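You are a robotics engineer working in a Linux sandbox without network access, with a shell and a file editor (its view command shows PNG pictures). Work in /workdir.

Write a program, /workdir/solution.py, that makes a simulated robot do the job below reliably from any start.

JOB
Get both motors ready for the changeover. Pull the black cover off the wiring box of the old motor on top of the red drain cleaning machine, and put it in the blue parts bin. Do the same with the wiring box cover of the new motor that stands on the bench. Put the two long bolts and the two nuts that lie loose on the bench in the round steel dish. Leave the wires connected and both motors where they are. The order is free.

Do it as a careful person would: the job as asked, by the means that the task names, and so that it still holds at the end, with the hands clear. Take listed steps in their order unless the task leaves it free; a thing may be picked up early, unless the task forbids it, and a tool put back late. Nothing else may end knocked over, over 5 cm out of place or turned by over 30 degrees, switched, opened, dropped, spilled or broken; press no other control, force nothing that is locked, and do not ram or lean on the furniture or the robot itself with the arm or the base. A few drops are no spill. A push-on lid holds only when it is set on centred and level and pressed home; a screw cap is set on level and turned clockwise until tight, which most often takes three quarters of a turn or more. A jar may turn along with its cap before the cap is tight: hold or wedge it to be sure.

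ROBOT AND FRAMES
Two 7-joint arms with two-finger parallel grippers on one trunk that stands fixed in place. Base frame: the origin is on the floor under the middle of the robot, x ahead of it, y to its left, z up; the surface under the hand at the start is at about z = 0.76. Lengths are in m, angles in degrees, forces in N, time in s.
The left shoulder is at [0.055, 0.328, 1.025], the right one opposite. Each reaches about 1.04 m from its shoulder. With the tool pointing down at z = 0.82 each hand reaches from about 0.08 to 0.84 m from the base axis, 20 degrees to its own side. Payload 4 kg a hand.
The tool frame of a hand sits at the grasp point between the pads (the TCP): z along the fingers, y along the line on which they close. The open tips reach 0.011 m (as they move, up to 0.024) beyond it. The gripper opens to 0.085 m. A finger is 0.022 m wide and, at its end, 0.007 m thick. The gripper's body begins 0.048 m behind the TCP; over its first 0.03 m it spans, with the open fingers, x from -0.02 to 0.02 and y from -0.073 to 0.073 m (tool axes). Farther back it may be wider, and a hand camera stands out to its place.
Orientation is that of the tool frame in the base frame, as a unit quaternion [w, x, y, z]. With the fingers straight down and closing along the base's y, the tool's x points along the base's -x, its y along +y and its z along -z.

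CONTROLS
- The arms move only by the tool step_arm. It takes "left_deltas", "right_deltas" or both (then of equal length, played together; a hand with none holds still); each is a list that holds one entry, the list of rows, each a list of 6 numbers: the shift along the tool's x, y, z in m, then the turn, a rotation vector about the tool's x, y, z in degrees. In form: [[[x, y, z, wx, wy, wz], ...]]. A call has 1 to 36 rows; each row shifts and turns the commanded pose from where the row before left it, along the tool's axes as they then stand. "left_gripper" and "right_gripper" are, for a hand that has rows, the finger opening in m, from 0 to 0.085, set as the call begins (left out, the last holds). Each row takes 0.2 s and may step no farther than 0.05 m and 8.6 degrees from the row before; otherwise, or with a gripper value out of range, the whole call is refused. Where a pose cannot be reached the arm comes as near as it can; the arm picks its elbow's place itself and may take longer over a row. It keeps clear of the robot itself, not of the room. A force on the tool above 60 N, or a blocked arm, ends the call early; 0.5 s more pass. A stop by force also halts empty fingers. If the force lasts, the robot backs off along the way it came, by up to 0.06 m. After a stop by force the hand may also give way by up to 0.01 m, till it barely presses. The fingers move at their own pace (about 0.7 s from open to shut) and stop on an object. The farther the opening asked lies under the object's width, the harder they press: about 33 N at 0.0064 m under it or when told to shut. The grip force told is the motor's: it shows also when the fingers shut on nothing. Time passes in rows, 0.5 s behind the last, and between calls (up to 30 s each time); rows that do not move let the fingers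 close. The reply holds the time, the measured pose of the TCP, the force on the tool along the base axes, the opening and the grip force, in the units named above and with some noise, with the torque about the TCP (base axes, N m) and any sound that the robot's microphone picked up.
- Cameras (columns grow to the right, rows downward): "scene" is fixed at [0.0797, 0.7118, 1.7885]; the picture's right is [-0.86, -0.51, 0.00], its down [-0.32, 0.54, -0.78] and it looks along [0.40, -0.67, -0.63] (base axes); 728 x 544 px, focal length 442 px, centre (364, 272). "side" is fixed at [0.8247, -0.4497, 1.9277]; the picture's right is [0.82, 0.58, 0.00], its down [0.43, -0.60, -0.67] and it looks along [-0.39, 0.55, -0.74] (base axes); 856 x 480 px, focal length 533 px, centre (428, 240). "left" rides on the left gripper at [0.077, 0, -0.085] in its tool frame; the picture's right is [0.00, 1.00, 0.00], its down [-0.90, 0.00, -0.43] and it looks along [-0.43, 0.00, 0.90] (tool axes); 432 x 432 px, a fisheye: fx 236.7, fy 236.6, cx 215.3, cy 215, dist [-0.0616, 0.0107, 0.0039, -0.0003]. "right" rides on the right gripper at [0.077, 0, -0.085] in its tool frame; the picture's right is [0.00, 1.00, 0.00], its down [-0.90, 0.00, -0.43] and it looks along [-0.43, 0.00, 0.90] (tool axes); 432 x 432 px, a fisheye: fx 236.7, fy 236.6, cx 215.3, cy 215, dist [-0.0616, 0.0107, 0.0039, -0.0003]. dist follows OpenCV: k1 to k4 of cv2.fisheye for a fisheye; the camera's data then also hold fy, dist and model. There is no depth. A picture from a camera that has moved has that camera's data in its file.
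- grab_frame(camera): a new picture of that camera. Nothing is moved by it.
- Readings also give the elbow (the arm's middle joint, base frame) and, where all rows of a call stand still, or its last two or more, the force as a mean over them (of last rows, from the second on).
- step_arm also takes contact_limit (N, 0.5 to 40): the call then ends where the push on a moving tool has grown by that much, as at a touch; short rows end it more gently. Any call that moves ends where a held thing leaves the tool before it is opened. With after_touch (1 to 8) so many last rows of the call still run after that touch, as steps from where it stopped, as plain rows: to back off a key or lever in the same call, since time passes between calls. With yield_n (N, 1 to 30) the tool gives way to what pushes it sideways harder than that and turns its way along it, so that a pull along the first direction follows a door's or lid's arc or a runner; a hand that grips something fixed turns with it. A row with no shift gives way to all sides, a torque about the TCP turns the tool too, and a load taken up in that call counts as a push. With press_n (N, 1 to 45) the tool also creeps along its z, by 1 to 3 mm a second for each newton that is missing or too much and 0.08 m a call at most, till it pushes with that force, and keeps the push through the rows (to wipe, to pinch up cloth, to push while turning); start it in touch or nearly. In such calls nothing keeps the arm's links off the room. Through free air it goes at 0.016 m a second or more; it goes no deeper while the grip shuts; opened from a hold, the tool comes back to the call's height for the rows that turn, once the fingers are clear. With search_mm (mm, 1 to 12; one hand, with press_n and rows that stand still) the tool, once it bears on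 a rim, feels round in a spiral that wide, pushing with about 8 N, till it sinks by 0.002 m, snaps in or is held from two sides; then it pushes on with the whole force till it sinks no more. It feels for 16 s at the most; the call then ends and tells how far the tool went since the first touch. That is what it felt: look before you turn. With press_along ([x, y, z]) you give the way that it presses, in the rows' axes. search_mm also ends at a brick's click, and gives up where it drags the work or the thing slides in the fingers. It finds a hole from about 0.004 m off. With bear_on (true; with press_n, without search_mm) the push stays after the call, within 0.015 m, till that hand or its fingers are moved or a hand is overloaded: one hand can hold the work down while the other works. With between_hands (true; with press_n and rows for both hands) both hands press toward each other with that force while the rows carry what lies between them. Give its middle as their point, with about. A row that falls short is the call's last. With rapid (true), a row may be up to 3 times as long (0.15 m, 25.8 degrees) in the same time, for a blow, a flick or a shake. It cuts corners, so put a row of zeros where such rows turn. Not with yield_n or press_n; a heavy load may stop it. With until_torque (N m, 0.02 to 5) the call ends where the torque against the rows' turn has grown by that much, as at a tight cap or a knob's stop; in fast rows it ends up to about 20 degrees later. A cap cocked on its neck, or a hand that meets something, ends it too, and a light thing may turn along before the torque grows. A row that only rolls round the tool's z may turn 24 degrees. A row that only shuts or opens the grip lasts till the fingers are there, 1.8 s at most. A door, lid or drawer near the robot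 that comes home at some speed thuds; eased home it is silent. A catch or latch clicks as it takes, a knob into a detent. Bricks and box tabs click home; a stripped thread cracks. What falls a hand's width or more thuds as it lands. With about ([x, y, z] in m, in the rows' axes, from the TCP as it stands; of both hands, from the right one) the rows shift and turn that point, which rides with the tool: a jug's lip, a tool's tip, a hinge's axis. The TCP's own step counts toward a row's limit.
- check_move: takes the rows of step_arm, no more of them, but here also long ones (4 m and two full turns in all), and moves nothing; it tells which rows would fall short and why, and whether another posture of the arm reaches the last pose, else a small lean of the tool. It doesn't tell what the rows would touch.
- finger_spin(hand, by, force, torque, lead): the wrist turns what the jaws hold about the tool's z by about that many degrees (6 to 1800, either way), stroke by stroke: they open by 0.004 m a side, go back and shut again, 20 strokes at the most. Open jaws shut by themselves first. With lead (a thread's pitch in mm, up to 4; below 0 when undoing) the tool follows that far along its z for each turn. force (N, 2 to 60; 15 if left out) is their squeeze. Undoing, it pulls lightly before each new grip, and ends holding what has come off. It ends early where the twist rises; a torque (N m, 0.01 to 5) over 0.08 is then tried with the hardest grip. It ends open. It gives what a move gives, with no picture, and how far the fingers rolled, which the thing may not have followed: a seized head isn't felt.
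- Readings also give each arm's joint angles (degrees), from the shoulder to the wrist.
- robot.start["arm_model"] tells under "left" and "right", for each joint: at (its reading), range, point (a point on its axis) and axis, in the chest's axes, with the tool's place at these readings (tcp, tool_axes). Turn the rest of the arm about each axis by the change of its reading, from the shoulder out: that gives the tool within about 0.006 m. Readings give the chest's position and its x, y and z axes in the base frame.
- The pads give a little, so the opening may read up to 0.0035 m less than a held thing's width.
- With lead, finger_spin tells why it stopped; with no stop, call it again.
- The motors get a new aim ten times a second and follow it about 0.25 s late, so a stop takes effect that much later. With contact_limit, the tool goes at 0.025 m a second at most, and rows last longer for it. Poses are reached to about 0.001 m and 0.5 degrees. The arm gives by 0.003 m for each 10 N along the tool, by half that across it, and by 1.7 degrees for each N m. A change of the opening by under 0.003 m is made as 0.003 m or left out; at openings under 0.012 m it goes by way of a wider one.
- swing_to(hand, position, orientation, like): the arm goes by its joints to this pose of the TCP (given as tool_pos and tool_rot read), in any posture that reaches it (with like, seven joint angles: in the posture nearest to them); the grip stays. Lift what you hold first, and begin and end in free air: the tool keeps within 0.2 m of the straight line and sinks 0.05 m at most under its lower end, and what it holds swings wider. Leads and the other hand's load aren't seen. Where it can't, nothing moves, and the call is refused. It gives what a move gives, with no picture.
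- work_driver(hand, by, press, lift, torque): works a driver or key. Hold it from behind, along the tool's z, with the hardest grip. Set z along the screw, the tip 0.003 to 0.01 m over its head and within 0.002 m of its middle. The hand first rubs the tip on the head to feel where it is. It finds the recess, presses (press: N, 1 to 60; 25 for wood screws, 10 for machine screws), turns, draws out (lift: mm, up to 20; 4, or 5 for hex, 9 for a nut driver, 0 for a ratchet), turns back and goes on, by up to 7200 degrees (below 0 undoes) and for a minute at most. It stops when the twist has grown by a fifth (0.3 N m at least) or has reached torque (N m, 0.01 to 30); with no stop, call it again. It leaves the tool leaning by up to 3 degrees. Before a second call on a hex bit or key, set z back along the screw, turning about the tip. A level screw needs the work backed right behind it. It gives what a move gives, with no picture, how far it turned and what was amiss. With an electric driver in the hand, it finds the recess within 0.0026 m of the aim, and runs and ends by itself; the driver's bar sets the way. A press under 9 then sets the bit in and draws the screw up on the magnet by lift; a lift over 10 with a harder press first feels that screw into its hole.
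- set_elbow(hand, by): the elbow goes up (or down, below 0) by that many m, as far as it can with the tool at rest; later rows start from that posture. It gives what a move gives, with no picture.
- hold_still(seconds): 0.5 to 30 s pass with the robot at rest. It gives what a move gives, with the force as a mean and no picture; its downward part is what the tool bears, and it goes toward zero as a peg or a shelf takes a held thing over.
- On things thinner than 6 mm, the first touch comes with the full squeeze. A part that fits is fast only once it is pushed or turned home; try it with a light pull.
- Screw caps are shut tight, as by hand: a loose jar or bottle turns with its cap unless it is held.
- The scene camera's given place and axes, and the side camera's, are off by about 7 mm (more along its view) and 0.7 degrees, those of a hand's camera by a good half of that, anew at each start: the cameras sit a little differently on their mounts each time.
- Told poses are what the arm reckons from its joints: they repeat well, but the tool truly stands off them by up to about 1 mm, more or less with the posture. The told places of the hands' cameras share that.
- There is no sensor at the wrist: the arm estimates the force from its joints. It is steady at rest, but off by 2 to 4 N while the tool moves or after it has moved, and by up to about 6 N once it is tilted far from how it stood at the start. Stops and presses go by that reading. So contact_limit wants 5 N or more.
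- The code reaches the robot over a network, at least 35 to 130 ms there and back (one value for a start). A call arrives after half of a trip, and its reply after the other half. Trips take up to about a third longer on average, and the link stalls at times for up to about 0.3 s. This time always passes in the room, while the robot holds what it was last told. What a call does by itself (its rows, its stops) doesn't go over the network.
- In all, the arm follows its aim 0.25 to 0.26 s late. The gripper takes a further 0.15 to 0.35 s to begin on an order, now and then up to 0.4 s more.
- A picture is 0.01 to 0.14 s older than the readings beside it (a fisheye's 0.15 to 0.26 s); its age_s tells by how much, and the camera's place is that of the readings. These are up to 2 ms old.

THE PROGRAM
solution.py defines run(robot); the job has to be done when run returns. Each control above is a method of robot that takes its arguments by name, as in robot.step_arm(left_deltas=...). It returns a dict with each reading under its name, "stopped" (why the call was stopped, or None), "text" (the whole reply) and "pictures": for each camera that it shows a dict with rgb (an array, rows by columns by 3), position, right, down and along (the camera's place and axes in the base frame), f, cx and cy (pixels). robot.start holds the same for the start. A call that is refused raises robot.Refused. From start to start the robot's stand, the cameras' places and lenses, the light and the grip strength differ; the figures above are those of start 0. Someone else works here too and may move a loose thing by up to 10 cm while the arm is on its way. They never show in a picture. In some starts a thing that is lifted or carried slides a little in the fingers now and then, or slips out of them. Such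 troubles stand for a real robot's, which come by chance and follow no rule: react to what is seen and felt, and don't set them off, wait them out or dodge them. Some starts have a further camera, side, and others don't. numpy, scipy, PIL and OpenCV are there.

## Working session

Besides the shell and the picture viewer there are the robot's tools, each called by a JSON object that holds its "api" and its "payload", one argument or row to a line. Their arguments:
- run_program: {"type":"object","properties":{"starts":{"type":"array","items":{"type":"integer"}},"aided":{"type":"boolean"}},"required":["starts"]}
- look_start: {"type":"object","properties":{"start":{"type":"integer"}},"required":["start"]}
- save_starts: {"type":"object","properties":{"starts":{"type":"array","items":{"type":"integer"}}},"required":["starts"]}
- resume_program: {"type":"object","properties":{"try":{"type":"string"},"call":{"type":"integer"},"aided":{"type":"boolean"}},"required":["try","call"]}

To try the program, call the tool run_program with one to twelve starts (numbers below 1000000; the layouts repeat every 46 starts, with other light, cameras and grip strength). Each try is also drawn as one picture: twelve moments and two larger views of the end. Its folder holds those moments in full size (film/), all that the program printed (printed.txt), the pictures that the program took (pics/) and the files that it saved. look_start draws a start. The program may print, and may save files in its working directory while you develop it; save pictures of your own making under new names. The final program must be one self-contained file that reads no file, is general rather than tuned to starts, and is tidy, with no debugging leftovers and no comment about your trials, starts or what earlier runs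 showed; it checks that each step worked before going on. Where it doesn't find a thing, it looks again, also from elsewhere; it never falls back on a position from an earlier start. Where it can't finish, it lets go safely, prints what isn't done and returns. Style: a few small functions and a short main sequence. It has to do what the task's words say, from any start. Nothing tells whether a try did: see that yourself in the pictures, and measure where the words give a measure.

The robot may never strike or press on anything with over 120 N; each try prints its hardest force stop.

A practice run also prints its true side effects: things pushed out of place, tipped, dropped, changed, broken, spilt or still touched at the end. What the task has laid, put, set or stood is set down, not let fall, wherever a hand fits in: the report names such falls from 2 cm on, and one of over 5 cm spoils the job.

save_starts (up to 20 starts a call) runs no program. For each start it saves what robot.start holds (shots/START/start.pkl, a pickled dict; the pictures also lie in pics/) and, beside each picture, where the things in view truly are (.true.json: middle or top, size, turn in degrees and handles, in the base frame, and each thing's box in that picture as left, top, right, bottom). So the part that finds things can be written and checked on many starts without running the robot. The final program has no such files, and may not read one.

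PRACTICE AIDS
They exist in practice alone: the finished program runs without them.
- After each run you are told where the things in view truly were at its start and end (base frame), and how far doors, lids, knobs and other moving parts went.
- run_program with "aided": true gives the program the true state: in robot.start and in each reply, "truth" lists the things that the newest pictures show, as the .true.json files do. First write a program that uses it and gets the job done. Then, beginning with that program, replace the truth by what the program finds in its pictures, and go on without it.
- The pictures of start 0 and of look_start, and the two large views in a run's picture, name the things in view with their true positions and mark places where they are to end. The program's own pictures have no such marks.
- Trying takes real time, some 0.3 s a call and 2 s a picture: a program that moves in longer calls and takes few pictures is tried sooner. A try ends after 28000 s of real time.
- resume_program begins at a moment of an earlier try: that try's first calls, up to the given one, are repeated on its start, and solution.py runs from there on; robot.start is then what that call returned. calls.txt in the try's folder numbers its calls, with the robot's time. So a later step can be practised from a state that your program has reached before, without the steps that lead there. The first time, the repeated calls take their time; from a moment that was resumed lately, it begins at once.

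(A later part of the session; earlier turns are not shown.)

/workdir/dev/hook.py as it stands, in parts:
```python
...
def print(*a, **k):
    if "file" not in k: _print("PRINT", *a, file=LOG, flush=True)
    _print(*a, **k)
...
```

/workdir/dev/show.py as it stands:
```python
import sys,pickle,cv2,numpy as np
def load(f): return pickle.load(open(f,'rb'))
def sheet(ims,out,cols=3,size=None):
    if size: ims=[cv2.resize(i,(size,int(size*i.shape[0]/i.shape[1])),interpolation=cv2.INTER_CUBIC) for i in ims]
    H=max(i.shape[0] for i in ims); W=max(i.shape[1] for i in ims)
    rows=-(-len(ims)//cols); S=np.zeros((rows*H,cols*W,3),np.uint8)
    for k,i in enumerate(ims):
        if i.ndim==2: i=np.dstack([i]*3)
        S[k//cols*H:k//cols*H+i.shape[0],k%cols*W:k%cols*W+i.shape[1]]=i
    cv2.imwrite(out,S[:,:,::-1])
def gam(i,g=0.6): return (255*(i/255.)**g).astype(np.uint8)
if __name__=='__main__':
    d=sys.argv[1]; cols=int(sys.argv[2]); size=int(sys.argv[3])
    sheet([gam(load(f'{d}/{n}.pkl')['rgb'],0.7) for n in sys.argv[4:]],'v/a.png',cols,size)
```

```bash
cd /workdir; grep -v "^    \(bin\|motor\|dish\) " runs/010_start0/log.txt | cut -c1-230 | sed -n 1,150p
```

```text
    LOOK p001  | bolt [0.33, 0.02, 0.769] -90.0/0; dish [0.34, -0.12, 0.777] -90.0/0; bolt [0.41, 0.03, 0.769] -90.0/0; nut [0.48, -0.01, 0.764] -90.0/0; nut [0.47, -0.1, 0.764] -90.0/0; new cover [0.318, -0.325, 0.862] -90.0/78; 
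3.0 play<go [ 0.3297 -0.5504  1.1494] w 0.085 0.1 F [1.4, -0.6, -0.3] q [-162  -16  -98   81  -17   96 -118] 
    LOOK p002  | bolt [0.33, 0.02, 0.769] -90.0/0; dish [0.34, -0.12, 0.777] -90.0/0; bolt [0.41, 0.03, 0.769] -90.0/0; nut [0.48, -0.01, 0.764] -90.0/0; nut [0.47, -0.1, 0.764] -90.0/0; bolt bin [0.37, 0.2, 0.822] -90.0/0; new co
7.5 play<go<travel<search [0.4303 0.1999 1.1708] w 0.085 0.1 F [-1.6, -1.0, -1.3] q [-46 -40 -50 117 -18  36 -98] 
    LOOK p003 spot<search | bolt [0.33, 0.02, 0.769] -90.0/0; dish [0.34, -0.12, 0.777] -90.0/0; bolt [0.41, 0.03, 0.769] -90.0/0; nut [0.48, -0.01, 0.764] -90.0/0; nut [0.47, -0.1, 0.764] -90.0/0; old cover [0.686, 0.107, 1.261] 
    machine [ 0.6875  0.1136 -5.6842] 0.5583811
14.3 play<go<travel<survey [0.4203 0.2803 1.0496] w 0.085 0.0 F [-2.6, -0.5, -0.6] q [ -6  10   8 101 -26  77 112] 
    LOOK p004 survey | bolt [0.33, 0.02, 0.769] -90.0/0; dish [0.34, -0.12, 0.777] -90.0/0; bolt [0.41, 0.03, 0.769] -90.0/0; nut [0.48, -0.01, 0.764] -90.0/0; nut [0.47, -0.1, 0.764] -90.0/0; bolt bin [0.37, 0.2, 0.822] -90.0/0; 
    parts [('bolt', np.float64(0.3318), np.float64(0.0127), 92), ('bolt', np.float64(0.4123), np.float64(0.0242), 92), ('nut', np.float64(0.4742), np.float64(-0.1026), 19), ('nut', np.float64(0.4831), np.float64(-0.012), 4)]
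18.8 play<go<travel<survey [0.3694 0.2997 1.1309] w 0.085 0.1 F [-0.3, 1.0, -2.7] q [ 9 -1  4 92  0 89 -6] 
22.4 swing<travel<survey [0.3701 0.2999 1.1303] w 0.085 0.1 F [-2.7, -0.7, -0.6] q [ 73  -4  64  93   4  89 -10] 
25.5 play<go<travel<survey [0.4207 0.0199 1.0498] w 0.085 0.0 F [-2.1, -0.6, -2.1] q [ 63  18  50  96 -40  70  87] 
    LOOK p005 survey | bolt [0.33, 0.02, 0.769] -90.0/0; dish [0.34, -0.12, 0.777] -90.0/0; bolt [0.41, 0.03, 0.769] -90.0/0; nut [0.48, -0.01, 0.764] -90.0/0; nut [0.47, -0.1, 0.764] -90.0/0; bolt bin [0.37, 0.2, 0.822] -90.0/0; 
    parts [('bolt', np.float64(0.3301), np.float64(0.0185), 93), ('bolt', np.float64(0.4102), np.float64(0.0299), 91), ('nut', np.float64(0.4715), np.float64(-0.1009), 9), ('nut', np.float64(0.4803), np.float64(-0.011), 15)]
28.9 play<go<travel<survey [ 0.419  -0.2002  1.0494] w 0.085 0.0 F [-1.9, 1.0, -0.7] q [ 71  37  45  68 -47  73  64] 
    LOOK p006 survey | bolt [0.33, 0.02, 0.769] -90.0/0; dish [0.34, -0.12, 0.777] -90.0/0; bolt [0.41, 0.03, 0.769] -90.0/0; nut [0.48, -0.01, 0.764] -90.0/0; nut [0.47, -0.1, 0.764] -90.0/0; new cover [0.318, -0.325, 0.862] -90.
    parts []
32.2 play<go<travel<survey<stow_parts [0.4202 0.0203 1.0499] w 0.085 0.1 F [-2.7, -1.4, -0.4] q [ 62  18  48  96 -40  70  88] 
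    LOOK p007 survey<stow_parts | bolt [0.33, 0.02, 0.769] -90.0/0; dish [0.34, -0.12, 0.777] -90.0/0; bolt [0.41, 0.03, 0.769] -90.0/0; nut [0.48, -0.01, 0.764] -90.0/0; nut [0.47, -0.1, 0.764] -90.0/0; bolt bin [0.37, 0.2, 0.822
    parts [('bolt', np.float64(0.3302), np.float64(0.0193), 94), ('bolt', np.float64(0.4107), np.float64(0.0298), 92), ('nut', np.float64(0.4717), np.float64(-0.1009), 1), ('nut', np.float64(0.4805), np.float64(-0.0108), 18)]
35.0 play<grip<pick_part<stow_parts [0.4201 0.0198 1.0498] w 0.085 0.1 F [-2.7, -1.4, -0.4] q [ 62  18  48  96 -40  70  87] 
39.4 play<go<hover<pick_part<stow_parts [ 0.4807 -0.0103  0.8454] w 0.085 0.1 F [-2.0, 0.9, 1.2] q [ 70  55  62  84 -49  71  10] 
    LOOK p008 pick_part<stow_parts | bolt [0.33, 0.02, 0.769] -90.0/0; dish [0.34, -0.12, 0.777] -90.0/0; bolt [0.41, 0.03, 0.769] -90.0/0; nut [0.48, -0.01, 0.764] -90.0/0; nut [0.47, -0.1, 0.764] -90.0/0; bolt bin [0.37, 0.2, 0.
    parts [('nut', np.float64(0.471), np.float64(-0.0977), 1), ('nut', np.float64(0.4803), np.float64(-0.0076), -3)]
42.5 play<grip<pick_part<stow_parts [ 0.4808 -0.0106  0.8459] w 0.0402 0.2 F [-2.1, 0.7, 1.2] q [ 70  55  62  84 -49  71  10] 
43.9 play<go<pick_part<stow_parts [ 0.4808 -0.0072  0.8048] w 0.0402 0.1 F [-1.2, 0.1, -0.3] q [ 67  56  55  86 -49  64  30] 
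45.2 play<feel<pick_part<stow_parts [ 0.4807 -0.0076  0.7858] w 0.0402 0.0 F [-1.3, 0.3, 1.0] q [ 67  57  54  87 -50  62  31] 
47.2 play<grip<pick_part<stow_parts [ 0.4803 -0.0077  0.7859] w 0.016 32.7 F [-1.6, 0.7, 0.6] q [ 67  57  54  87 -50  62  31] 
49.5 play<go<hover<put_part<stow_parts [ 0.369  -0.1231  0.8488] w 0.016 33.4 F [-1.7, 1.0, -1.9] q [ 87  56  64  82 -51  73 -19] 
    LOOK p009 spot<put_part<stow_parts | bolt [0.33, 0.02, 0.769] -90.0/0; dish [0.34, -0.12, 0.777] -90.0/0; bolt [0.41, 0.03, 0.769] -90.0/0; nut [0.37, -0.123, 0.827] -60.0/0; nut [0.47, -0.1, 0.764] -90.0/0; new cover [0.318, 
52.3 play<go<rise<travel<search<put_part<stow_parts [ 0.3698 -0.1223  1.02  ] w 0.016 33.1 F [-0.6, 0.0, -4.1] q [ 86  46  70  65 -43  94 -27] 
54.1 play<go<travel<search<put_part<stow_parts [ 0.3555 -0.1594  1.0334] w 0.0 26.4 F [-1.5, 1.7, -2.6] q [ 86  38  60  72 -43  81  14] stopped in row 6 (left hand): the held thing left the tool; the commanded pose is now the meas
PRINT nut: stopped in row 6 (left hand): the held thing left the tool; the commanded pose is now the measured one
56.2 play<grip<stow_parts [ 0.3556 -0.1595  1.0336] w 0.085 0.1 F [-2.4, 1.7, -2.7] q [ 86  38  60  72 -43  81  14] 
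58.4 play<go<travel<survey<stow_parts [0.4202 0.0195 1.0501] w 0.085 0.0 F [-3.2, -0.6, -2.5] q [ 65  18  53  96 -42  71  89] 
    LOOK p010 survey<stow_parts | bolt [0.33, 0.02, 0.769] -90.0/0; dish [0.34, -0.12, 0.777] -90.0/0; bolt [0.41, 0.03, 0.769] -90.0/0; nut [0.337, -0.094, 0.779] 23.0/90; nut [0.47, -0.1, 0.764] -90.0/0; bolt bin [0.37, 0.2, 0.8
    parts [('bolt', np.float64(0.3303), np.float64(0.0185), 94), ('bolt', np.float64(0.4105), np.float64(0.03), 92), ('nut', np.float64(0.4715), np.float64(-0.1014), 10)]
61.2 play<grip<pick_part<stow_parts [0.4202 0.0195 1.0502] w 0.085 0.1 F [-3.3, -0.6, -2.5] q [ 65  18  53  96 -42  71  88] 
65.2 play<go<hover<pick_part<stow_parts [ 0.4717 -0.1006  0.8449] w 0.085 0.0 F [-1.9, 0.7, 0.6] q [ 72  60  60  70 -51  77   5] 
    LOOK p011 pick_part<stow_parts | bolt [0.33, 0.02, 0.769] -90.0/0; dish [0.34, -0.12, 0.777] -90.0/0; bolt [0.41, 0.03, 0.769] -90.0/0; nut [0.337, -0.094, 0.779] 23.0/90; nut [0.47, -0.1, 0.764] -90.0/0; new motor [0.412, -0.
    parts [('nut', np.float64(0.4707), np.float64(-0.098), 2)]
68.5 play<grip<pick_part<stow_parts [ 0.4716 -0.1002  0.8453] w 0.0406 0.0 F [-1.8, 1.1, 0.5] q [ 72  60  60  70 -51  77   5] 
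72.8 play<go<pick_part<stow_parts [ 0.4702 -0.0983  0.8051] w 0.0406 0.0 F [-0.8, 1.2, -2.0] q [ 63  55  34  72 -31  62 122] 
74.2 play<feel<pick_part<stow_parts [ 0.4716 -0.0977  0.785 ] w 0.0406 0.1 F [-1.4, -0.4, 1.9] q [ 62  56  32  73 -32  59 123] 
76.1 play<grip<pick_part<stow_parts [ 0.4714 -0.0978  0.7851] w 0.0164 33.4 F [-1.5, -0.2, 2.1] q [ 62  56  32  73 -32  59 123] 
81.1 play<go<hover<put_part<stow_parts [ 0.3698 -0.1231  0.849 ] w 0.0164 32.5 F [-0.8, 1.3, -1.5] q [ 88  58  68  82 -54  75 -17] 
    LOOK p012 spot<put_part<stow_parts | bolt [0.33, 0.02, 0.769] -90.0/0; dish [0.34, -0.12, 0.777] -90.0/0; bolt [0.41, 0.03, 0.769] -90.0/0; nut [0.337, -0.094, 0.779] 23.0/90; nut [0.372, -0.123, 0.828] 59.0/0; new cover [0.31
83.9 play<go<rise<travel<search<put_part<stow_parts [ 0.3704 -0.1224  1.0195] w 0.0164 33.3 F [-1.3, 0.4, 0.0] q [ 86  47  73  65 -45  95 -25] 
87.0 play<go<travel<search<put_part<stow_parts [ 0.3401 -0.2008  1.05  ] w 0.0164 32.9 F [-1.9, 0.0, -1.0] q [ 86  32  52  79 -47  68  62] 
    LOOK p013 spot<search<put_part<stow_parts | bolt [0.33, 0.02, 0.769] -90.0/0; dish [0.34, -0.12, 0.777] -90.0/0; bolt [0.41, 0.03, 0.769] -90.0/0; nut [0.337, -0.094, 0.779] 23.0/90; nut [0.34, -0.212, 1.031] -28.0/25; new cov
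89.3 play<go<travel<search<put_part<stow_parts [ 0.4199 -0.1988  1.0498] w 0.0164 33.1 F [-3.0, 0.9, -0.3] q [ 73  38  51  68 -51  76  66] 
    LOOK p014 spot<search<put_part<stow_parts | bolt [0.33, 0.02, 0.769] -90.0/0; dish [0.34, -0.12, 0.777] -90.0/0; bolt [0.41, 0.03, 0.769] -90.0/0; nut [0.337, -0.094, 0.779] 23.0/90; nut [0.42, -0.21, 1.031] -28.0/25; new cove
92.4 play<go<travel<search<put_part<stow_parts [0.3387 0.02   1.0485] w 0.0164 33.4 F [0.6, 0.1, -0.2] q [ 85   7  59 108 -33  61  78] 
    LOOK p015 spot<search<put_part<stow_parts | bolt [0.33, 0.02, 0.769] -90.0/0; dish [0.34, -0.12, 0.777] -90.0/0; bolt [0.41, 0.03, 0.769] -90.0/0; nut [0.337, -0.094, 0.779] 23.0/90; nut [0.339, 0.009, 1.03] -28.0/25; bolt bin
96.7 play<go<put_part<stow_parts [ 0.3707 -0.1228  0.8241] w 0.016 32.7 F [-1.7, 0.2, -0.4] q [ 88  59  65  84 -55  72 -16] 
99.0 play<feel<put_part<stow_parts [ 0.3687 -0.1217  0.7951] w 0.016 32.6 F [-1.2, 0.6, 0.7] q [ 87  61  63  85 -57  69 -16] stopped in row 8 (left hand): the force on the tool changed by as much as was asked; the commanded pose n
100.7 play<grip<put_part<stow_parts [ 0.3687 -0.1217  0.7951] w 0.0246 0.1 F [-1.2, 0.2, -0.1] q [ 87  61  63  85 -57  69 -16] 
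101.7 play<go<put_part<stow_parts [ 0.3687 -0.1222  0.8489] w 0.0246 0.0 F [0.0, 0.1, -2.3] q [ 88  57  66  83 -53  74 -18] 
103.3 play<go<rise<travel<survey<stow_parts [ 0.3697 -0.1221  1.02  ] w 0.0246 0.0 F [-0.6, -0.4, -1.8] q [ 86  46  71  66 -44  94 -26] 
106.5 play<go<travel<survey<stow_parts [0.4195 0.0186 1.0506] w 0.0246 0.1 F [-0.8, 0.9, -2.4] q [ 66  18  53  96 -41  71  88] 
    LOOK p016 survey<stow_parts | bolt [0.33, 0.02, 0.769] -90.0/0; dish [0.34, -0.12, 0.777] -90.0/0; bolt [0.41, 0.03, 0.769] -90.0/0; nut [0.337, -0.094, 0.779] 23.0/90; nut [0.37, -0.122, 0.775] 61.0/0; bolt bin [0.37, 0.2, 0.
    parts [('bolt', np.float64(0.3305), np.float64(0.0194), 93), ('bolt', np.float64(0.4107), np.float64(0.0298), 90)]
110.0 play<grip<pick_part<stow_parts [0.4196 0.0186 1.0503] w 0.085 0.1 F [-0.9, 0.9, -2.3] q [ 66  19  53  96 -41  71  88] 
112.8 play<go<hover<pick_part<stow_parts [0.4108 0.0361 0.8455] w 0.085 0.0 F [0.1, 1.6, -0.2] q [ 71  41  48 102 -37  55  83] 
    LOOK p017 pick_part<stow_parts | bolt [0.33, 0.02, 0.769] -90.0/0; dish [0.34, -0.12, 0.777] -90.0/0; bolt [0.41, 0.03, 0.769] -90.0/0; nut [0.337, -0.094, 0.779] 23.0/90; nut [0.37, -0.122, 0.775] 61.0/0; bolt bin [0.37, 0.2,
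    parts [('bolt', np.float64(0.3298), np.float64(0.0226), 96), ('bolt', np.float64(0.4095), np.float64(0.0339), 91)]
115.9 play<grip<pick_part<stow_parts [0.4107 0.0358 0.845 ] w 0.0402 0.0 F [-0.6, 1.6, 0.0] q [ 71  41  48 102 -37  54  83] 
116.9 play<go<pick_part<stow_parts [0.4091 0.0386 0.8058] w 0.0402 0.2 F [-1.7, 1.3, 0.5] q [ 69  44  46 104 -42  50  86] 
118.6 play<feel<pick_part<stow_parts [0.4103 0.0392 0.7855] w 0.0402 0.2 F [-2.9, 0.9, 0.2] q [ 68  46  44 105 -43  47  88] 
120.6 play<grip<pick_part<stow_parts [0.4103 0.0391 0.7858] w 0.0 25.2 F [-3.1, 0.9, 0.0] q [ 68  46  44 105 -43  47  88] 
PRINT bolt: the bolt was missed
122.3 play<go<rise<stow_parts [0.4098 0.0389 1.0199] w 0.0 25.5 F [-1.3, 1.4, -2.1] q [ 76  28  57  86 -24  78  72] 
124.6 play<grip<stow_parts [0.4099 0.0389 1.0196] w 0.085 0.1 F [-1.2, 1.4, -2.6] q [ 76  28  57  86 -24  79  72] 
126.2 play<go<travel<survey<stow_parts [0.4199 0.0196 1.0494] w 0.085 0.1 F [-3.5, 0.1, -2.0] q [ 66  18  53  96 -41  70  88] 
    LOOK p018 survey<stow_parts | bolt [0.33, 0.02, 0.769] -90.0/0; dish [0.34, -0.12, 0.777] -90.0/0; bolt [0.479, 0.064, 0.769] -73.0/0; nut [0.337, -0.094, 0.779] 23.0/90; nut [0.37, -0.122, 0.775] 61.0/0; bolt bin [0.37, 0.2, 
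    parts [('bolt', np.float64(0.33), np.float64(0.0187), 94), ('bolt', np.float64(0.4787), np.float64(0.0639), 106)]
129.0 play<grip<pick_part<stow_parts [0.4197 0.0195 1.0494] w 0.085 0.1 F [-3.6, 0.0, -1.9] q [ 66  18  53  96 -41  70  88] 
131.8 play<go<hover<pick_part<stow_parts [0.3295 0.0232 0.8457] w 0.085 0.2 F [-1.9, 1.4, -0.5] q [ 82  36  49 112 -36  49  73] 
    LOOK p019 pick_part<stow_parts | bolt [0.33, 0.02, 0.769] -90.0/0; dish [0.34, -0.12, 0.777] -90.0/0; bolt [0.479, 0.064, 0.769] -73.0/0; nut [0.337, -0.094, 0.779] 23.0/90; nut [0.37, -0.122, 0.775] 61.0/0; bolt bin [0.37, 0.
    parts [('bolt', np.float64(0.3299), np.float64(0.0241), 92)]
134.8 play<grip<pick_part<stow_parts [0.3294 0.0231 0.8465] w 0.0406 0.0 F [-2.2, 1.3, -0.9] q [ 82  36  49 112 -36  49  73] 
135.8 play<go<pick_part<stow_parts [0.329  0.0291 0.8045] w 0.0406 0.1 F [-2.1, 2.9, 0.3] q [ 78  39  44 114 -40  43  79] 
137.2 play<feel<pick_part<stow_parts [0.3302 0.0293 0.7856] w 0.0406 0.1 F [-2.5, 0.5, 0.2] q [ 76  41  42 115 -44  40  82] 
139.1 play<grip<pick_part<stow_parts [0.3301 0.0294 0.7856] w 0.0097 32.8 F [-2.5, 0.2, 0.3] q [ 76  41  42 115 -44  40  82] 
141.5 play<go<hover<put_part<stow_parts [ 0.3541 -0.1034  0.8493] w 0.0097 32.6 F [-2.3, 1.7, -0.1] q [ 86  50  57  88 -45  66  24] 
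    LOOK p020 spot<put_part<stow_parts | bolt [0.36, -0.11, 0.832] -46.0/1; dish [0.34, -0.12, 0.777] -90.0/0; bolt [0.479, 0.064, 0.769] -73.0/0; nut [0.337, -0.094, 0.779] 23.0/90; nut [0.37, -0.122, 0.775] 61.0/0; new cover [0.
143.6 play<go<put_part<stow_parts [ 0.3553 -0.101   0.823 ] w 0.0097 33.5 F [-0.7, 0.6, -1.6] q [ 86  53  56  90 -47  64  26] 
144.9 play<feel<put_part<stow_parts [ 0.3537 -0.1014  0.8129] w 0.0097 33.0 F [-2.1, -0.7, 1.9] q [ 86  53  55  90 -48  62  27] stopped in row 4 (left hand): the force on the tool changed by as much as was asked; the commanded pos
PRINT bolt: the bolt did not get to the dish's floor
146.8 play<go<rise<stow_parts [ 0.3537 -0.1009  1.0198] w 0.0097 33.0 F [-1.9, -0.2, -3.2] q [ 88  40  64  72 -35  88  16] 
149.4 play<grip<stow_parts [ 0.3536 -0.1008  1.0199] w 0.085 0.1 F [-2.1, -0.1, -2.4] q [ 88  40  64  72 -35  88  16] 
151.6 play<go<travel<survey<stow_parts [0.4209 0.0197 1.051 ] w 0.085 0.0 F [-3.5, 1.1, -2.1] q [ 63  18  49  96 -40  70  87] 
    LOOK p021 survey<stow_parts | bolt [0.368, -0.134, 0.786] 63.0/13; dish [0.34, -0.12, 0.777] -91.0/0; bolt [0.479, 0.064, 0.769] -73.0/0; nut [0.318, -0.151, 0.779] 127.0/90; nut [0.374, -0.124, 0.775] 57.0/0; bolt bin [0.37, 
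    parts [('bolt', np.float64(0.4789), np.float64(0.0635), 107)]
154.4 play<grip<pick_part<stow_parts [0.4207 0.0193 1.0508] w 0.085 0.0 F [-3.4, 1.0, -2.1] q [ 63  18  49  96 -40  70  87] 
157.6 play<go<hover<pick_part<stow_parts [0.4792 0.0643 0.8474] w 0.085 0.1 F [-1.4, 0.0, 1.1] q [ 64  53  52  80 -29  74  62] 
    LOOK p022 pick_part<stow_parts | bolt [0.368, -0.134, 0.786] 63.0/13; dish [0.34, -0.12, 0.777] -91.0/0; bolt [0.479, 0.064, 0.769] -73.0/0; nut [0.318, -0.151, 0.779] 127.0/90; nut [0.374, -0.124, 0.775] 57.0/0; bolt bin [0.3
    parts [('bolt', np.float64(0.4783), np.float64(0.0696), 110)]
160.8 play<grip<pick_part<stow_parts [0.4789 0.0643 0.8475] w 0.0406 0.0 F [-1.5, -0.4, 1.1] q [ 64  53  52  80 -29  74  62] 
161.8 play<go<pick_part<stow_parts [0.4783 0.07   0.8078] w 0.0406 0.0 F [-3.1, 1.1, -0.6] q [ 63  56  50  82 -31  70  60] 
163.4 play<feel<pick_part<stow_parts [0.4781 0.0697 0.7865] w 0.0406 0.0 F [-0.7, -0.3, -0.4] q [ 63  59  50  83 -33  68  61] 
165.3 play<grip<pick_part<stow_parts [0.478  0.0697 0.7866] w 0.0097 32.7 F [-0.9, -0.2, -0.3] q [ 63  59  50  83 -33  68  61] 
168.3 play<go<hover<put_part<stow_parts [ 0.3414 -0.1008  0.8499] w 0.0097 32.9 F [0.0, 1.5, -0.3] q [ 79  57  60  79 -54  86 -15] 
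    LOOK p023 spot<put_part<stow_parts | bolt [0.368, -0.134, 0.786] 63.0/13; dish [0.34, -0.12, 0.777] -91.0/0; bolt [0.346, -0.101, 0.832] -1.0/3; nut [0.318, -0.151, 0.779] 127.0/90; nut [0.374, -0.124, 0.775] 57.0/0; new cover
170.4 play<go<put_part<stow_parts [ 0.3433 -0.0961  0.8258] w 0.0097 32.5 F [-3.6, 0.3, 1.1] q [ 79  59  60  81 -55  84 -13] 
172.7 play<feel<put_part<stow_parts [ 0.3417 -0.0963  0.7986] w 0.0097 32.7 F [-2.0, 1.0, 1.7] q [ 78  61  58  82 -57  82 -11] stopped in row 8 (left hand): the force on the tool changed by as much as was asked; the commanded pose
174.4 play<grip<put_part<stow_parts [ 0.3417 -0.0964  0.7987] w 0.0172 0.1 F [-2.0, 0.7, 1.0] q [ 78  61  58  82 -57  82 -11] 
175.5 play<go<put_part<stow_parts [ 0.3421 -0.0959  0.8511] w 0.0175 0.1 F [-2.9, 1.8, -1.2] q [ 79  56  60  80 -54  86 -14] 
177.0 play<go<rise<travel<survey<stow_parts [ 0.3421 -0.0963  1.0197] w 0.0175 0.0 F [-0.4, 0.5, -0.9] q [ 77  46  64  64 -46 106 -24] 
180.4 play<go<travel<survey<stow_parts [0.4201 0.0192 1.0496] w 0.0172 0.1 F [-2.9, -1.1, -1.9] q [ 63  18  50  96 -41  70  88] 
    LOOK p024 survey<stow_parts | bolt [0.368, -0.134, 0.786] 63.0/13; dish [0.34, -0.12, 0.777] -91.0/0; bolt [0.346, -0.097, 0.78] -1.0/0; nut [0.318, -0.151, 0.779] 127.0/90; nut [0.374, -0.124, 0.775] 57.0/0; bolt bin [0.37, 0
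    parts []
184.0 play<go<travel<survey<stow_parts [0.4207 0.2801 1.0499] w 0.0175 0.1 F [-1.3, -0.8, -0.4] q [ 34  14  60 102 -35  85 124] 
    LOOK p025 survey<stow_parts | bolt [0.368, -0.134, 0.786] 63.0/13; dish [0.34, -0.12, 0.777] -91.0/0; bolt [0.346, -0.097, 0.78] -1.0/0; nut [0.318, -0.151, 0.779] 127.0/90; nut [0.374, -0.124, 0.775] 57.0/0; bolt bin [0.37, 0
    parts []
187.8 play<go<travel<survey<stow_parts [0.4199 0.0198 1.0498] w 0.0175 0.1 F [-1.6, 1.7, -1.0] q [ 64  18  51  96 -41  70  88] 
    LOOK p026 survey<stow_parts | bolt [0.368, -0.134, 0.786] 63.0/13; dish [0.34, -0.12, 0.777] -91.0/0; bolt [0.346, -0.097, 0.78] -1.0/0; nut [0.318, -0.151, 0.779] 127.0/90; nut [0.374, -0.124, 0.775] 57.0/0; bolt bin [0.37, 0
    parts []
191.4 play<go<travel<survey<stow_parts [ 0.4205 -0.2008  1.0485] w 0.0175 0.0 F [-2.0, 0.3, -0.1] q [ 71  37  45  68 -48  73  64] 
    LOOK p027 survey<stow_parts | bolt [0.368, -0.134, 0.786] 63.0/13; dish [0.34, -0.12, 0.777] -91.0/0; bolt [0.346, -0.097, 0.78] -1.0/0; nut [0.318, -0.151, 0.779] 127.0/90; nut [0.374, -0.124, 0.775] 57.0/0; new cover [0.318,
    parts []
196.2 play<go<travel<survey<stow_parts [0.3413 0.2817 1.0516] w 0.0175 0.0 F [-3.0, -0.6, -1.2] q [ 57  -4  70 113 -21  76 110] 
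    LOOK p028 survey<stow_parts | bolt [0.368, -0.134, 0.786] 63.0/13; dish [0.34, -0.12, 0.777] -91.0/0; bolt [0.346, -0.097, 0.78] -1.0/0; nut [0.318, -0.151, 0.779] 127.0/90; nut [0.374, -0.124, 0.775] 57.0/0; bolt bin [0.37, 0
    parts []
200.0 play<go<travel<survey<stow_parts [0.3395 0.0192 1.0498] w 0.0175 0.0 F [-0.9, 0.7, 0.2] q [ 70   6  41 107 -30  60  74] 
    LOOK p029 survey<stow_parts | bolt [0.368, -0.134, 0.786] 63.0/13; dish [0.34, -0.12, 0.777] -91.0/0; bolt [0.346, -0.097, 0.78] -1.0/0; nut [0.318, -0.151, 0.779] 127.0/90; nut [0.374, -0.124, 0.775] 57.0/0; bolt bin [0.37, 0
    parts []
203.5 play<go<travel<survey<stow_parts [ 0.341  -0.2006  1.0494] w 0.0172 0.0 F [-2.0, 1.0, -1.3] q [ 78  29  39  79 -39  64  57] 
    LOOK p030 survey<stow_parts | bolt [0.368, -0.134, 0.786] 63.0/13; dish [0.34, -0.12, 0.777] -91.0/0; bolt [0.346, -0.097, 0.78] -1.0/0; nut [0.318, -0.151, 0.779] 127.0/90; nut [0.374, -0.124, 0.775] 57.0/0; new cover [0.318,
    parts []
PRINT {'bolt': 1, 'nut': 1}
207.2 play<grip<pull_cover [ 0.3411 -0.2002  1.0497] w 0.085 0.0 F [-2.0, 0.6, -1.1] q [ 78  28  39  79 -39  64  57] 
212.6 play<go<travel<search<pull_cover [0.4289 0.2015 1.1694] w 0.085 0.1 F [-1.1, -2.7, -1.3] q [133  45 136 120 -28  39 -85] 
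    LOOK p031 spot<search<pull_cover | bolt [0.368, -0.134, 0.786] 63.0/13; dish [0.34, -0.12, 0.777] -91.0/0; bolt [0.346, -0.097, 0.78] -1.0/0; nut [0.318, -0.151, 0.779] 127.0/90; nut [0.374, -0.124, 0.775] 57.0/0; old cover [0
    machine [ 0.688   0.1137 -5.8239] 0.55023557
218.5 play<go<pull_cover [0.6339 0.092  1.2665] w 0.085 0.1 F [-0.3, -0.7, -2.2] q [ 101   38   92  100   42   13 -156] 
    LOOK p032 pull_cover | bolt [0.368, -0.134, 0.786] 63.0/13; dish [0.34, -0.12, 0.777] -91.0/0; bolt [0.346, -0.097, 0.78] -1.0/0; nut [0.318, -0.151, 0.779] 127.0/90; nut [0.374, -0.124, 0.775] 57.0/0; old cover [0.686, 0.107,
220.5 play<go<pull_cover [0.6536 0.1359 1.2743] w 0.085 0.0 F [-2.4, -4.2, -0.9] q [  97   36   93  100   39    9 -150] 
    LOOK p033 pull_cover | bolt [0.368, -0.134, 0.786] 63.0/13; dish [0.34, -0.12, 0.777] -91.0/0; bolt [0.346, -0.097, 0.78] -1.0/0; nut [0.318, -0.151, 0.779] 127.0/90; nut [0.374, -0.124, 0.775] 57.0/0; old cover [0.686, 0.107,
222.4 play<go<pull_cover [0.6535 0.1361 1.2745] w 0.085 0.0 F [-0.4, -2.5, -1.8] q [  97   37   94  100   38    9 -151] 
224.1 play<feel<pull_cover [0.6795 0.1405 1.2704] w 0.085 0.1 F [-1.9, -1.9, -0.3] q [  91   37   89   98   38    8 -150] 
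225.8 play<grip<pull_cover [0.6792 0.1407 1.2709] w 0.08 29.7 F [-1.7, -2.9, 2.2] q [  91   36   89   98   38    8 -150] 
227.2 play<go<pull_cover [0.6676 0.1424 1.2725] w 0.08 30.1 F [0.1, -2.6, -1.3] q [  94   36   92  100   38    7 -150] 
233.7 play<go<pull_cover [0.528  0.0834 1.2879] w 0.08 29.7 F [-1.4, -1.5, -1.0] q [106  69 133 104 -64  41 -65] 
236.7 play<go<travel<put_cover [0.3694 0.1999 0.9596] w 0.08 29.7 F [-1.1, -0.2, -0.4] q [ 88  62 108 108 -40  88 -63] 
    LOOK p034 spot<put_cover | bolt [0.368, -0.134, 0.786] 63.0/13; dish [0.34, -0.12, 0.777] -91.0/0; bolt [0.346, -0.097, 0.78] -1.0/0; nut [0.318, -0.151, 0.779] 127.0/90; nut [0.374, -0.124, 0.775] 57.0/0; old cover [0.369, 0.
    place 0.015469208282949176 0.008041293329910243 8
239.6 play<go<put_cover [0.3681 0.236  0.8881] w 0.08 29.6 F [-3.0, 0.9, 0.2] q [ 79  57 100 122 -50  75 -49] 
    LOOK p035 put_cover | bolt [0.368, -0.134, 0.786] 63.0/13; dish [0.34, -0.12, 0.777] -91.0/0; bolt [0.346, -0.097, 0.78] -1.0/0; nut [0.318, -0.151, 0.779] 127.0/90; nut [0.374, -0.124, 0.775] 57.0/0; old cover [0.368, 0.199, 
245.6 play<feel<put_cover [0.3674 0.2348 0.7798] w 0.08 30.4 F [-0.7, 1.4, 2.0] q [ 74  66  86 128 -68  66 -41] 
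```

View /workdir/runs/010_start0/film.png

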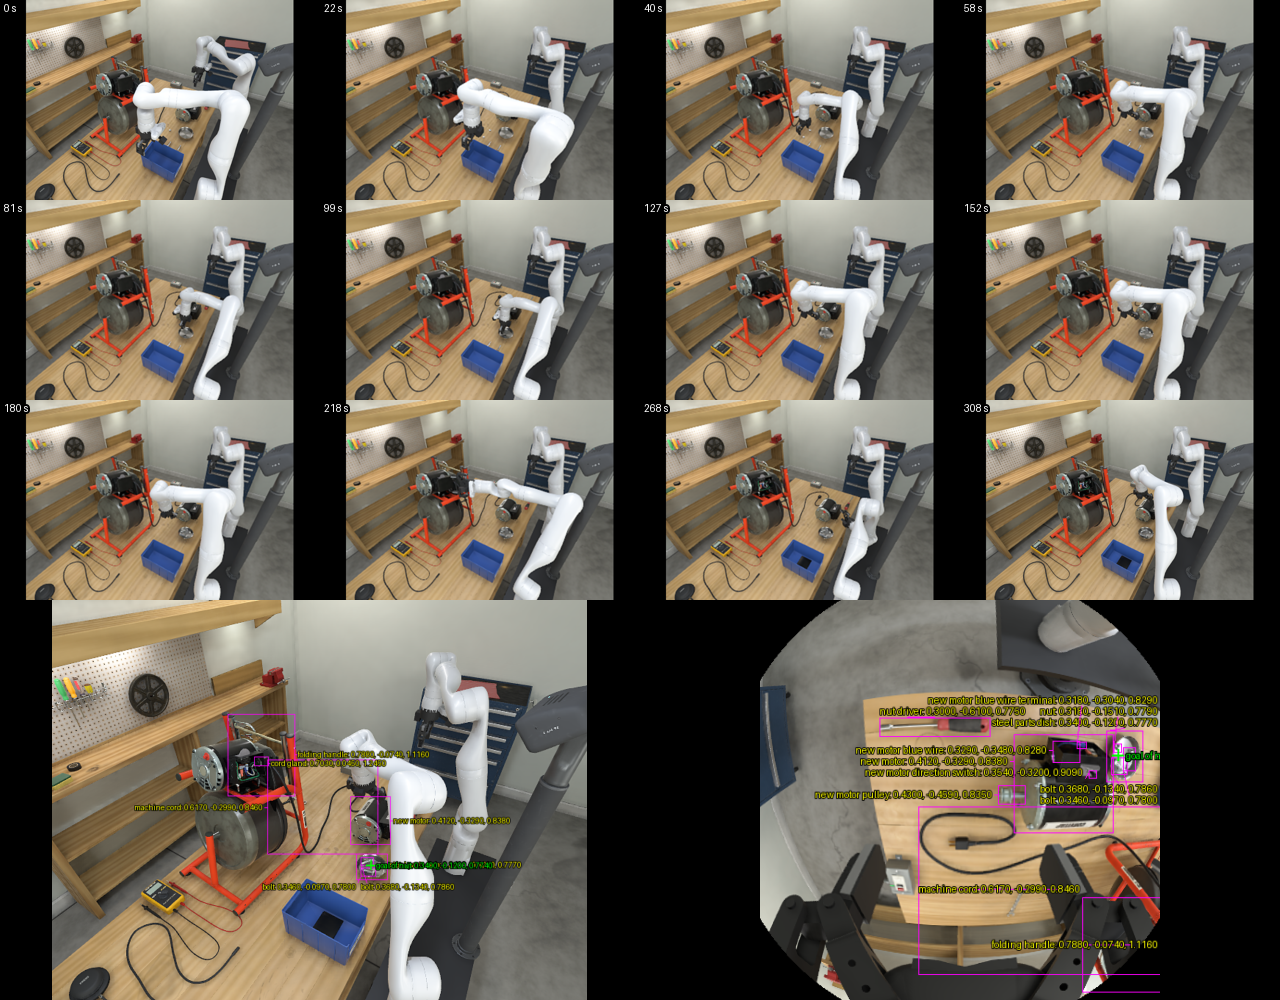

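```bash
cd /workdir; cat > dev/lg.py <<'EOF'
import sys,re
# usage: lg.py run [from-time [to-time]] ; compact log view
d=sys.argv[1]; t0=float(sys.argv[2]) if len(sys.argv)>2 else 0; t1=float(sys.argv[3]) if len(sys.argv)>3 else 1e9
import glob
d=glob.glob(f'runs/{d}*')[0]
t=0; last={}
for l in open(d+'/log.txt'):
    l=l.rstrip(); m=re.match(r'([\d.]+) ',l)
    if m: t=float(m.group(1))
    if 'LOOK' in l:
        head,_,rest=l.partition('|'); items=[x.strip() for x in rest.split(';') if x.strip()]
        new=[x for x in items if x not in last]; last.update({x:1 for x in items})
        l=head+'| '+'; '.join(new)
    l=l.replace('play<','').replace('np.float64','').replace('; the commanded pose is now the measured one','').replace(' (left hand)','').replace('the force on the tool changed by as much as was asked','TOUCH')
    if t0<=t<=t1: print(l[:220])
EOF
python3 dev/lg.py 010 236 300 | grep -v "^    \(motor\|dish\) "; grep -A1 -E "p009|p012|p013|p014|p015|p020|p023" runs/010_start0/log.txt | grep "  dish"; python3 dev/show.py runs/010_start0 4 400 p009 p012 p013 p014 p020 p034 p035 p036
```

```text
236.7 go<travel<put_cover [0.3694 0.1999 0.9596] w 0.08 29.7 F [-1.1, -0.2, -0.4] q [ 88  62 108 108 -40  88 -63]
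    LOOK p034 spot<put_cover | old cover [0.369, 0.165, 0.944] -90.0/7
    bin [0.368  0.2009 0.5031] 0.39801112
    place 0.015469208282949176 0.008041293329910243 8
239.6 go<put_cover [0.3681 0.236  0.8881] w 0.08 29.6 F [-3.0, 0.9, 0.2] q [ 79  57 100 122 -50  75 -49]
    LOOK p035 put_cover | old cover [0.368, 0.199, 0.88] -90.0/5
245.6 feel<put_cover [0.3674 0.2348 0.7798] w 0.08 30.4 F [-0.7, 1.4, 2.0] q [ 74  66  86 128 -68  66 -41]
    LOOK p036 put_cover | old cover [0.368, 0.198, 0.77] -90.0/2
248.4 grip<put_cover [0.3675 0.2349 0.7799] w 0.085 0.1 F [-1.7, 0.6, -0.1] q [ 73  66  86 128 -68  67 -41]
250.4 go<rise<put_cover [0.3664 0.2347 1.0199] w 0.085 0.0 F [-0.9, 1.8, -2.1] q [ 84  47 114 107 -36  90 -56]
    LOOK p037 put_cover | old cover [0.368, 0.198, 0.767] -90.0/0
252.8 grip<pull_cover [0.3664 0.2347 1.0196] w 0.085 0.1 F [-1.1, 1.7, -2.0] q [ 84  47 113 107 -36  91 -56]
258.1 go<travel<search<pull_cover [ 0.3371 -0.2001  1.0499] w 0.085 0.1 F [-3.5, 1.7, 0.0] q [ 87  32  55  79 -48  69  63]
    LOOK p038 spot<search<pull_cover | 
267.7 go<pull_cover [ 0.2784 -0.2897  0.8718] w 0.085 0.0 F [-1.3, -1.2, 0.3] q [ 85  62 -11 107 126  81 -82]
    LOOK p039 pull_cover | 
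269.7 go<pull_cover [ 0.2883 -0.3496  0.8679] w 0.085 0.0 F [-1.6, -1.0, -0.3] q [ 84  65 -10  95 126  75 -75]
    LOOK p040 pull_cover | 
271.5 go<pull_cover [ 0.2889 -0.349   0.8684] w 0.085 0.1 F [-1.9, -0.8, -0.6] q [ 84  64 -10  95 127  75 -75]
273.3 feel<pull_cover [ 0.3103 -0.3668  0.8633] w 0.085 0.0 F [-2.7, -0.6, 0.1] q [ 83  66 -10  91 128  72 -73]
275.0 grip<pull_cover [ 0.3102 -0.3667  0.8631] w 0.08 29.7 F [-2.1, -0.6, -0.5] q [ 83  66 -10  91 128  72 -73]
276.3 go<pull_cover [ 0.2969 -0.3669  0.8668] w 0.08 29.3 F [-2.0, -1.1, -1.4] q [ 84  65 -10  92 127  73 -73]
279.5 go<pull_cover [ 0.2709 -0.2447  1.0213] w 0.08 29.5 F [-0.5, -2.7, -2.1] q [ 84  39 -15 118 120  76 -72]
283.2 go<travel<put_cover [0.3669 0.2007 0.9607] w 0.08 29.1 F [-1.7, 0.9, -1.7] q [ 23   8  21 120 152 -55 -75]
    LOOK p041 spot<put_cover | new cover [0.367, 0.243, 0.963] -90.0/16
    bin [0.3683 0.2011 0.5241] 0.410374
    place 0.032393125233581066 0.003930543849961596 29
286.1 go<put_cover [0.3689 0.1634 0.8882] w 0.08 29.0 F [-0.8, 0.4, -2.1] q [ 16  19  17 129 128 -46 -50]
    LOOK p042 put_cover | new cover [0.368, 0.206, 0.884] -89.0/6
292.2 feel<put_cover [0.368  0.1629 0.7847] w 0.08 29.0 F [-2.2, 1.5, -0.2] q [ 10  36  10 133 103 -36 -19] stopped in row 22: TOUCH; the commanded pose now lies on the row's line, as far along as the tool got
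    LOOK p043 put_cover | new cover [0.368, 0.205, 0.78] -89.0/6
295.1 grip<put_cover [0.3682 0.1628 0.7847] w 0.085 0.1 F [-2.1, 0.8, -0.4] q [ 10  36  10 133 103 -36 -19]
296.8 go<rise<put_cover [0.3679 0.1619 1.0197] w 0.085 0.0 F [-2.8, -0.1, -0.9] q [ 26   4  24 115 145 -64 -76]
    LOOK p044 put_cover | new cover [0.368, 0.205, 0.774] -90.0/0
299.5 go<travel<survey [0.4204 0.2801 1.0495] w 0.085 0.0 F [-3.5, -0.2, -1.7] q [ 14  11  32 101 150 -80 -64]
    LOOK p045 survey | 
    bin [0.3695 0.1989 0.5994] 0.7519318
    parts []
    dish [ 0.3574 -0.3511] (np.float32(0.0918235), np.float32(1.4771391))
    dish [ 0.3661 -0.3218] (np.float32(0.10097115), np.float32(1.4760628))
    dish [ 0.5913 -0.7777] (np.float32(0.16154224), np.float32(1.3596236))
    dish [ 0.7315 -0.7168] (np.float32(0.24171849), np.float32(1.4344888))
    dish [ 0.3418 -0.122 ] (np.float32(0.6126802), np.float32(1.9856236))
    dish [ 0.3423 -0.1199] (np.float32(0.44728667), np.float32(1.4368012))
    dish [ 0.3422 -0.1181] (np.float32(0.56769526), np.float32(1.665297))
```

View /workdir/v/a.png

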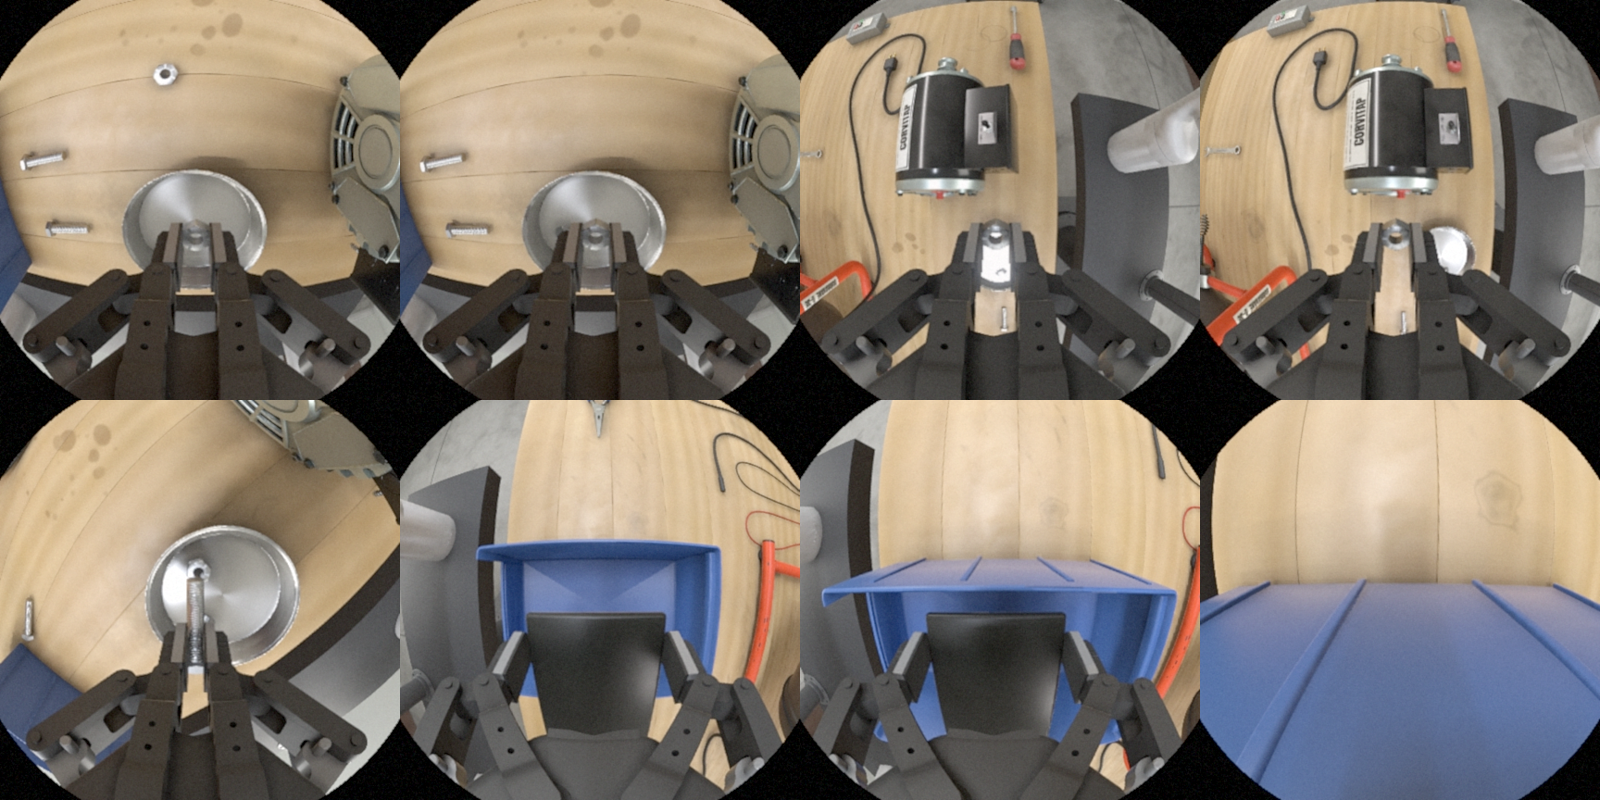

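```bash
cd /workdir; ls runs/006_start9; python3 dev/show.py runs/006_start9 3 480 g3 g4 g5
```

```text
calls.txt
film
film.png
g1.pkl
g2.pkl
g3.pkl
g4.pkl
g5.pkl
g6.pkl
pics
printed.txt
solution.py
```

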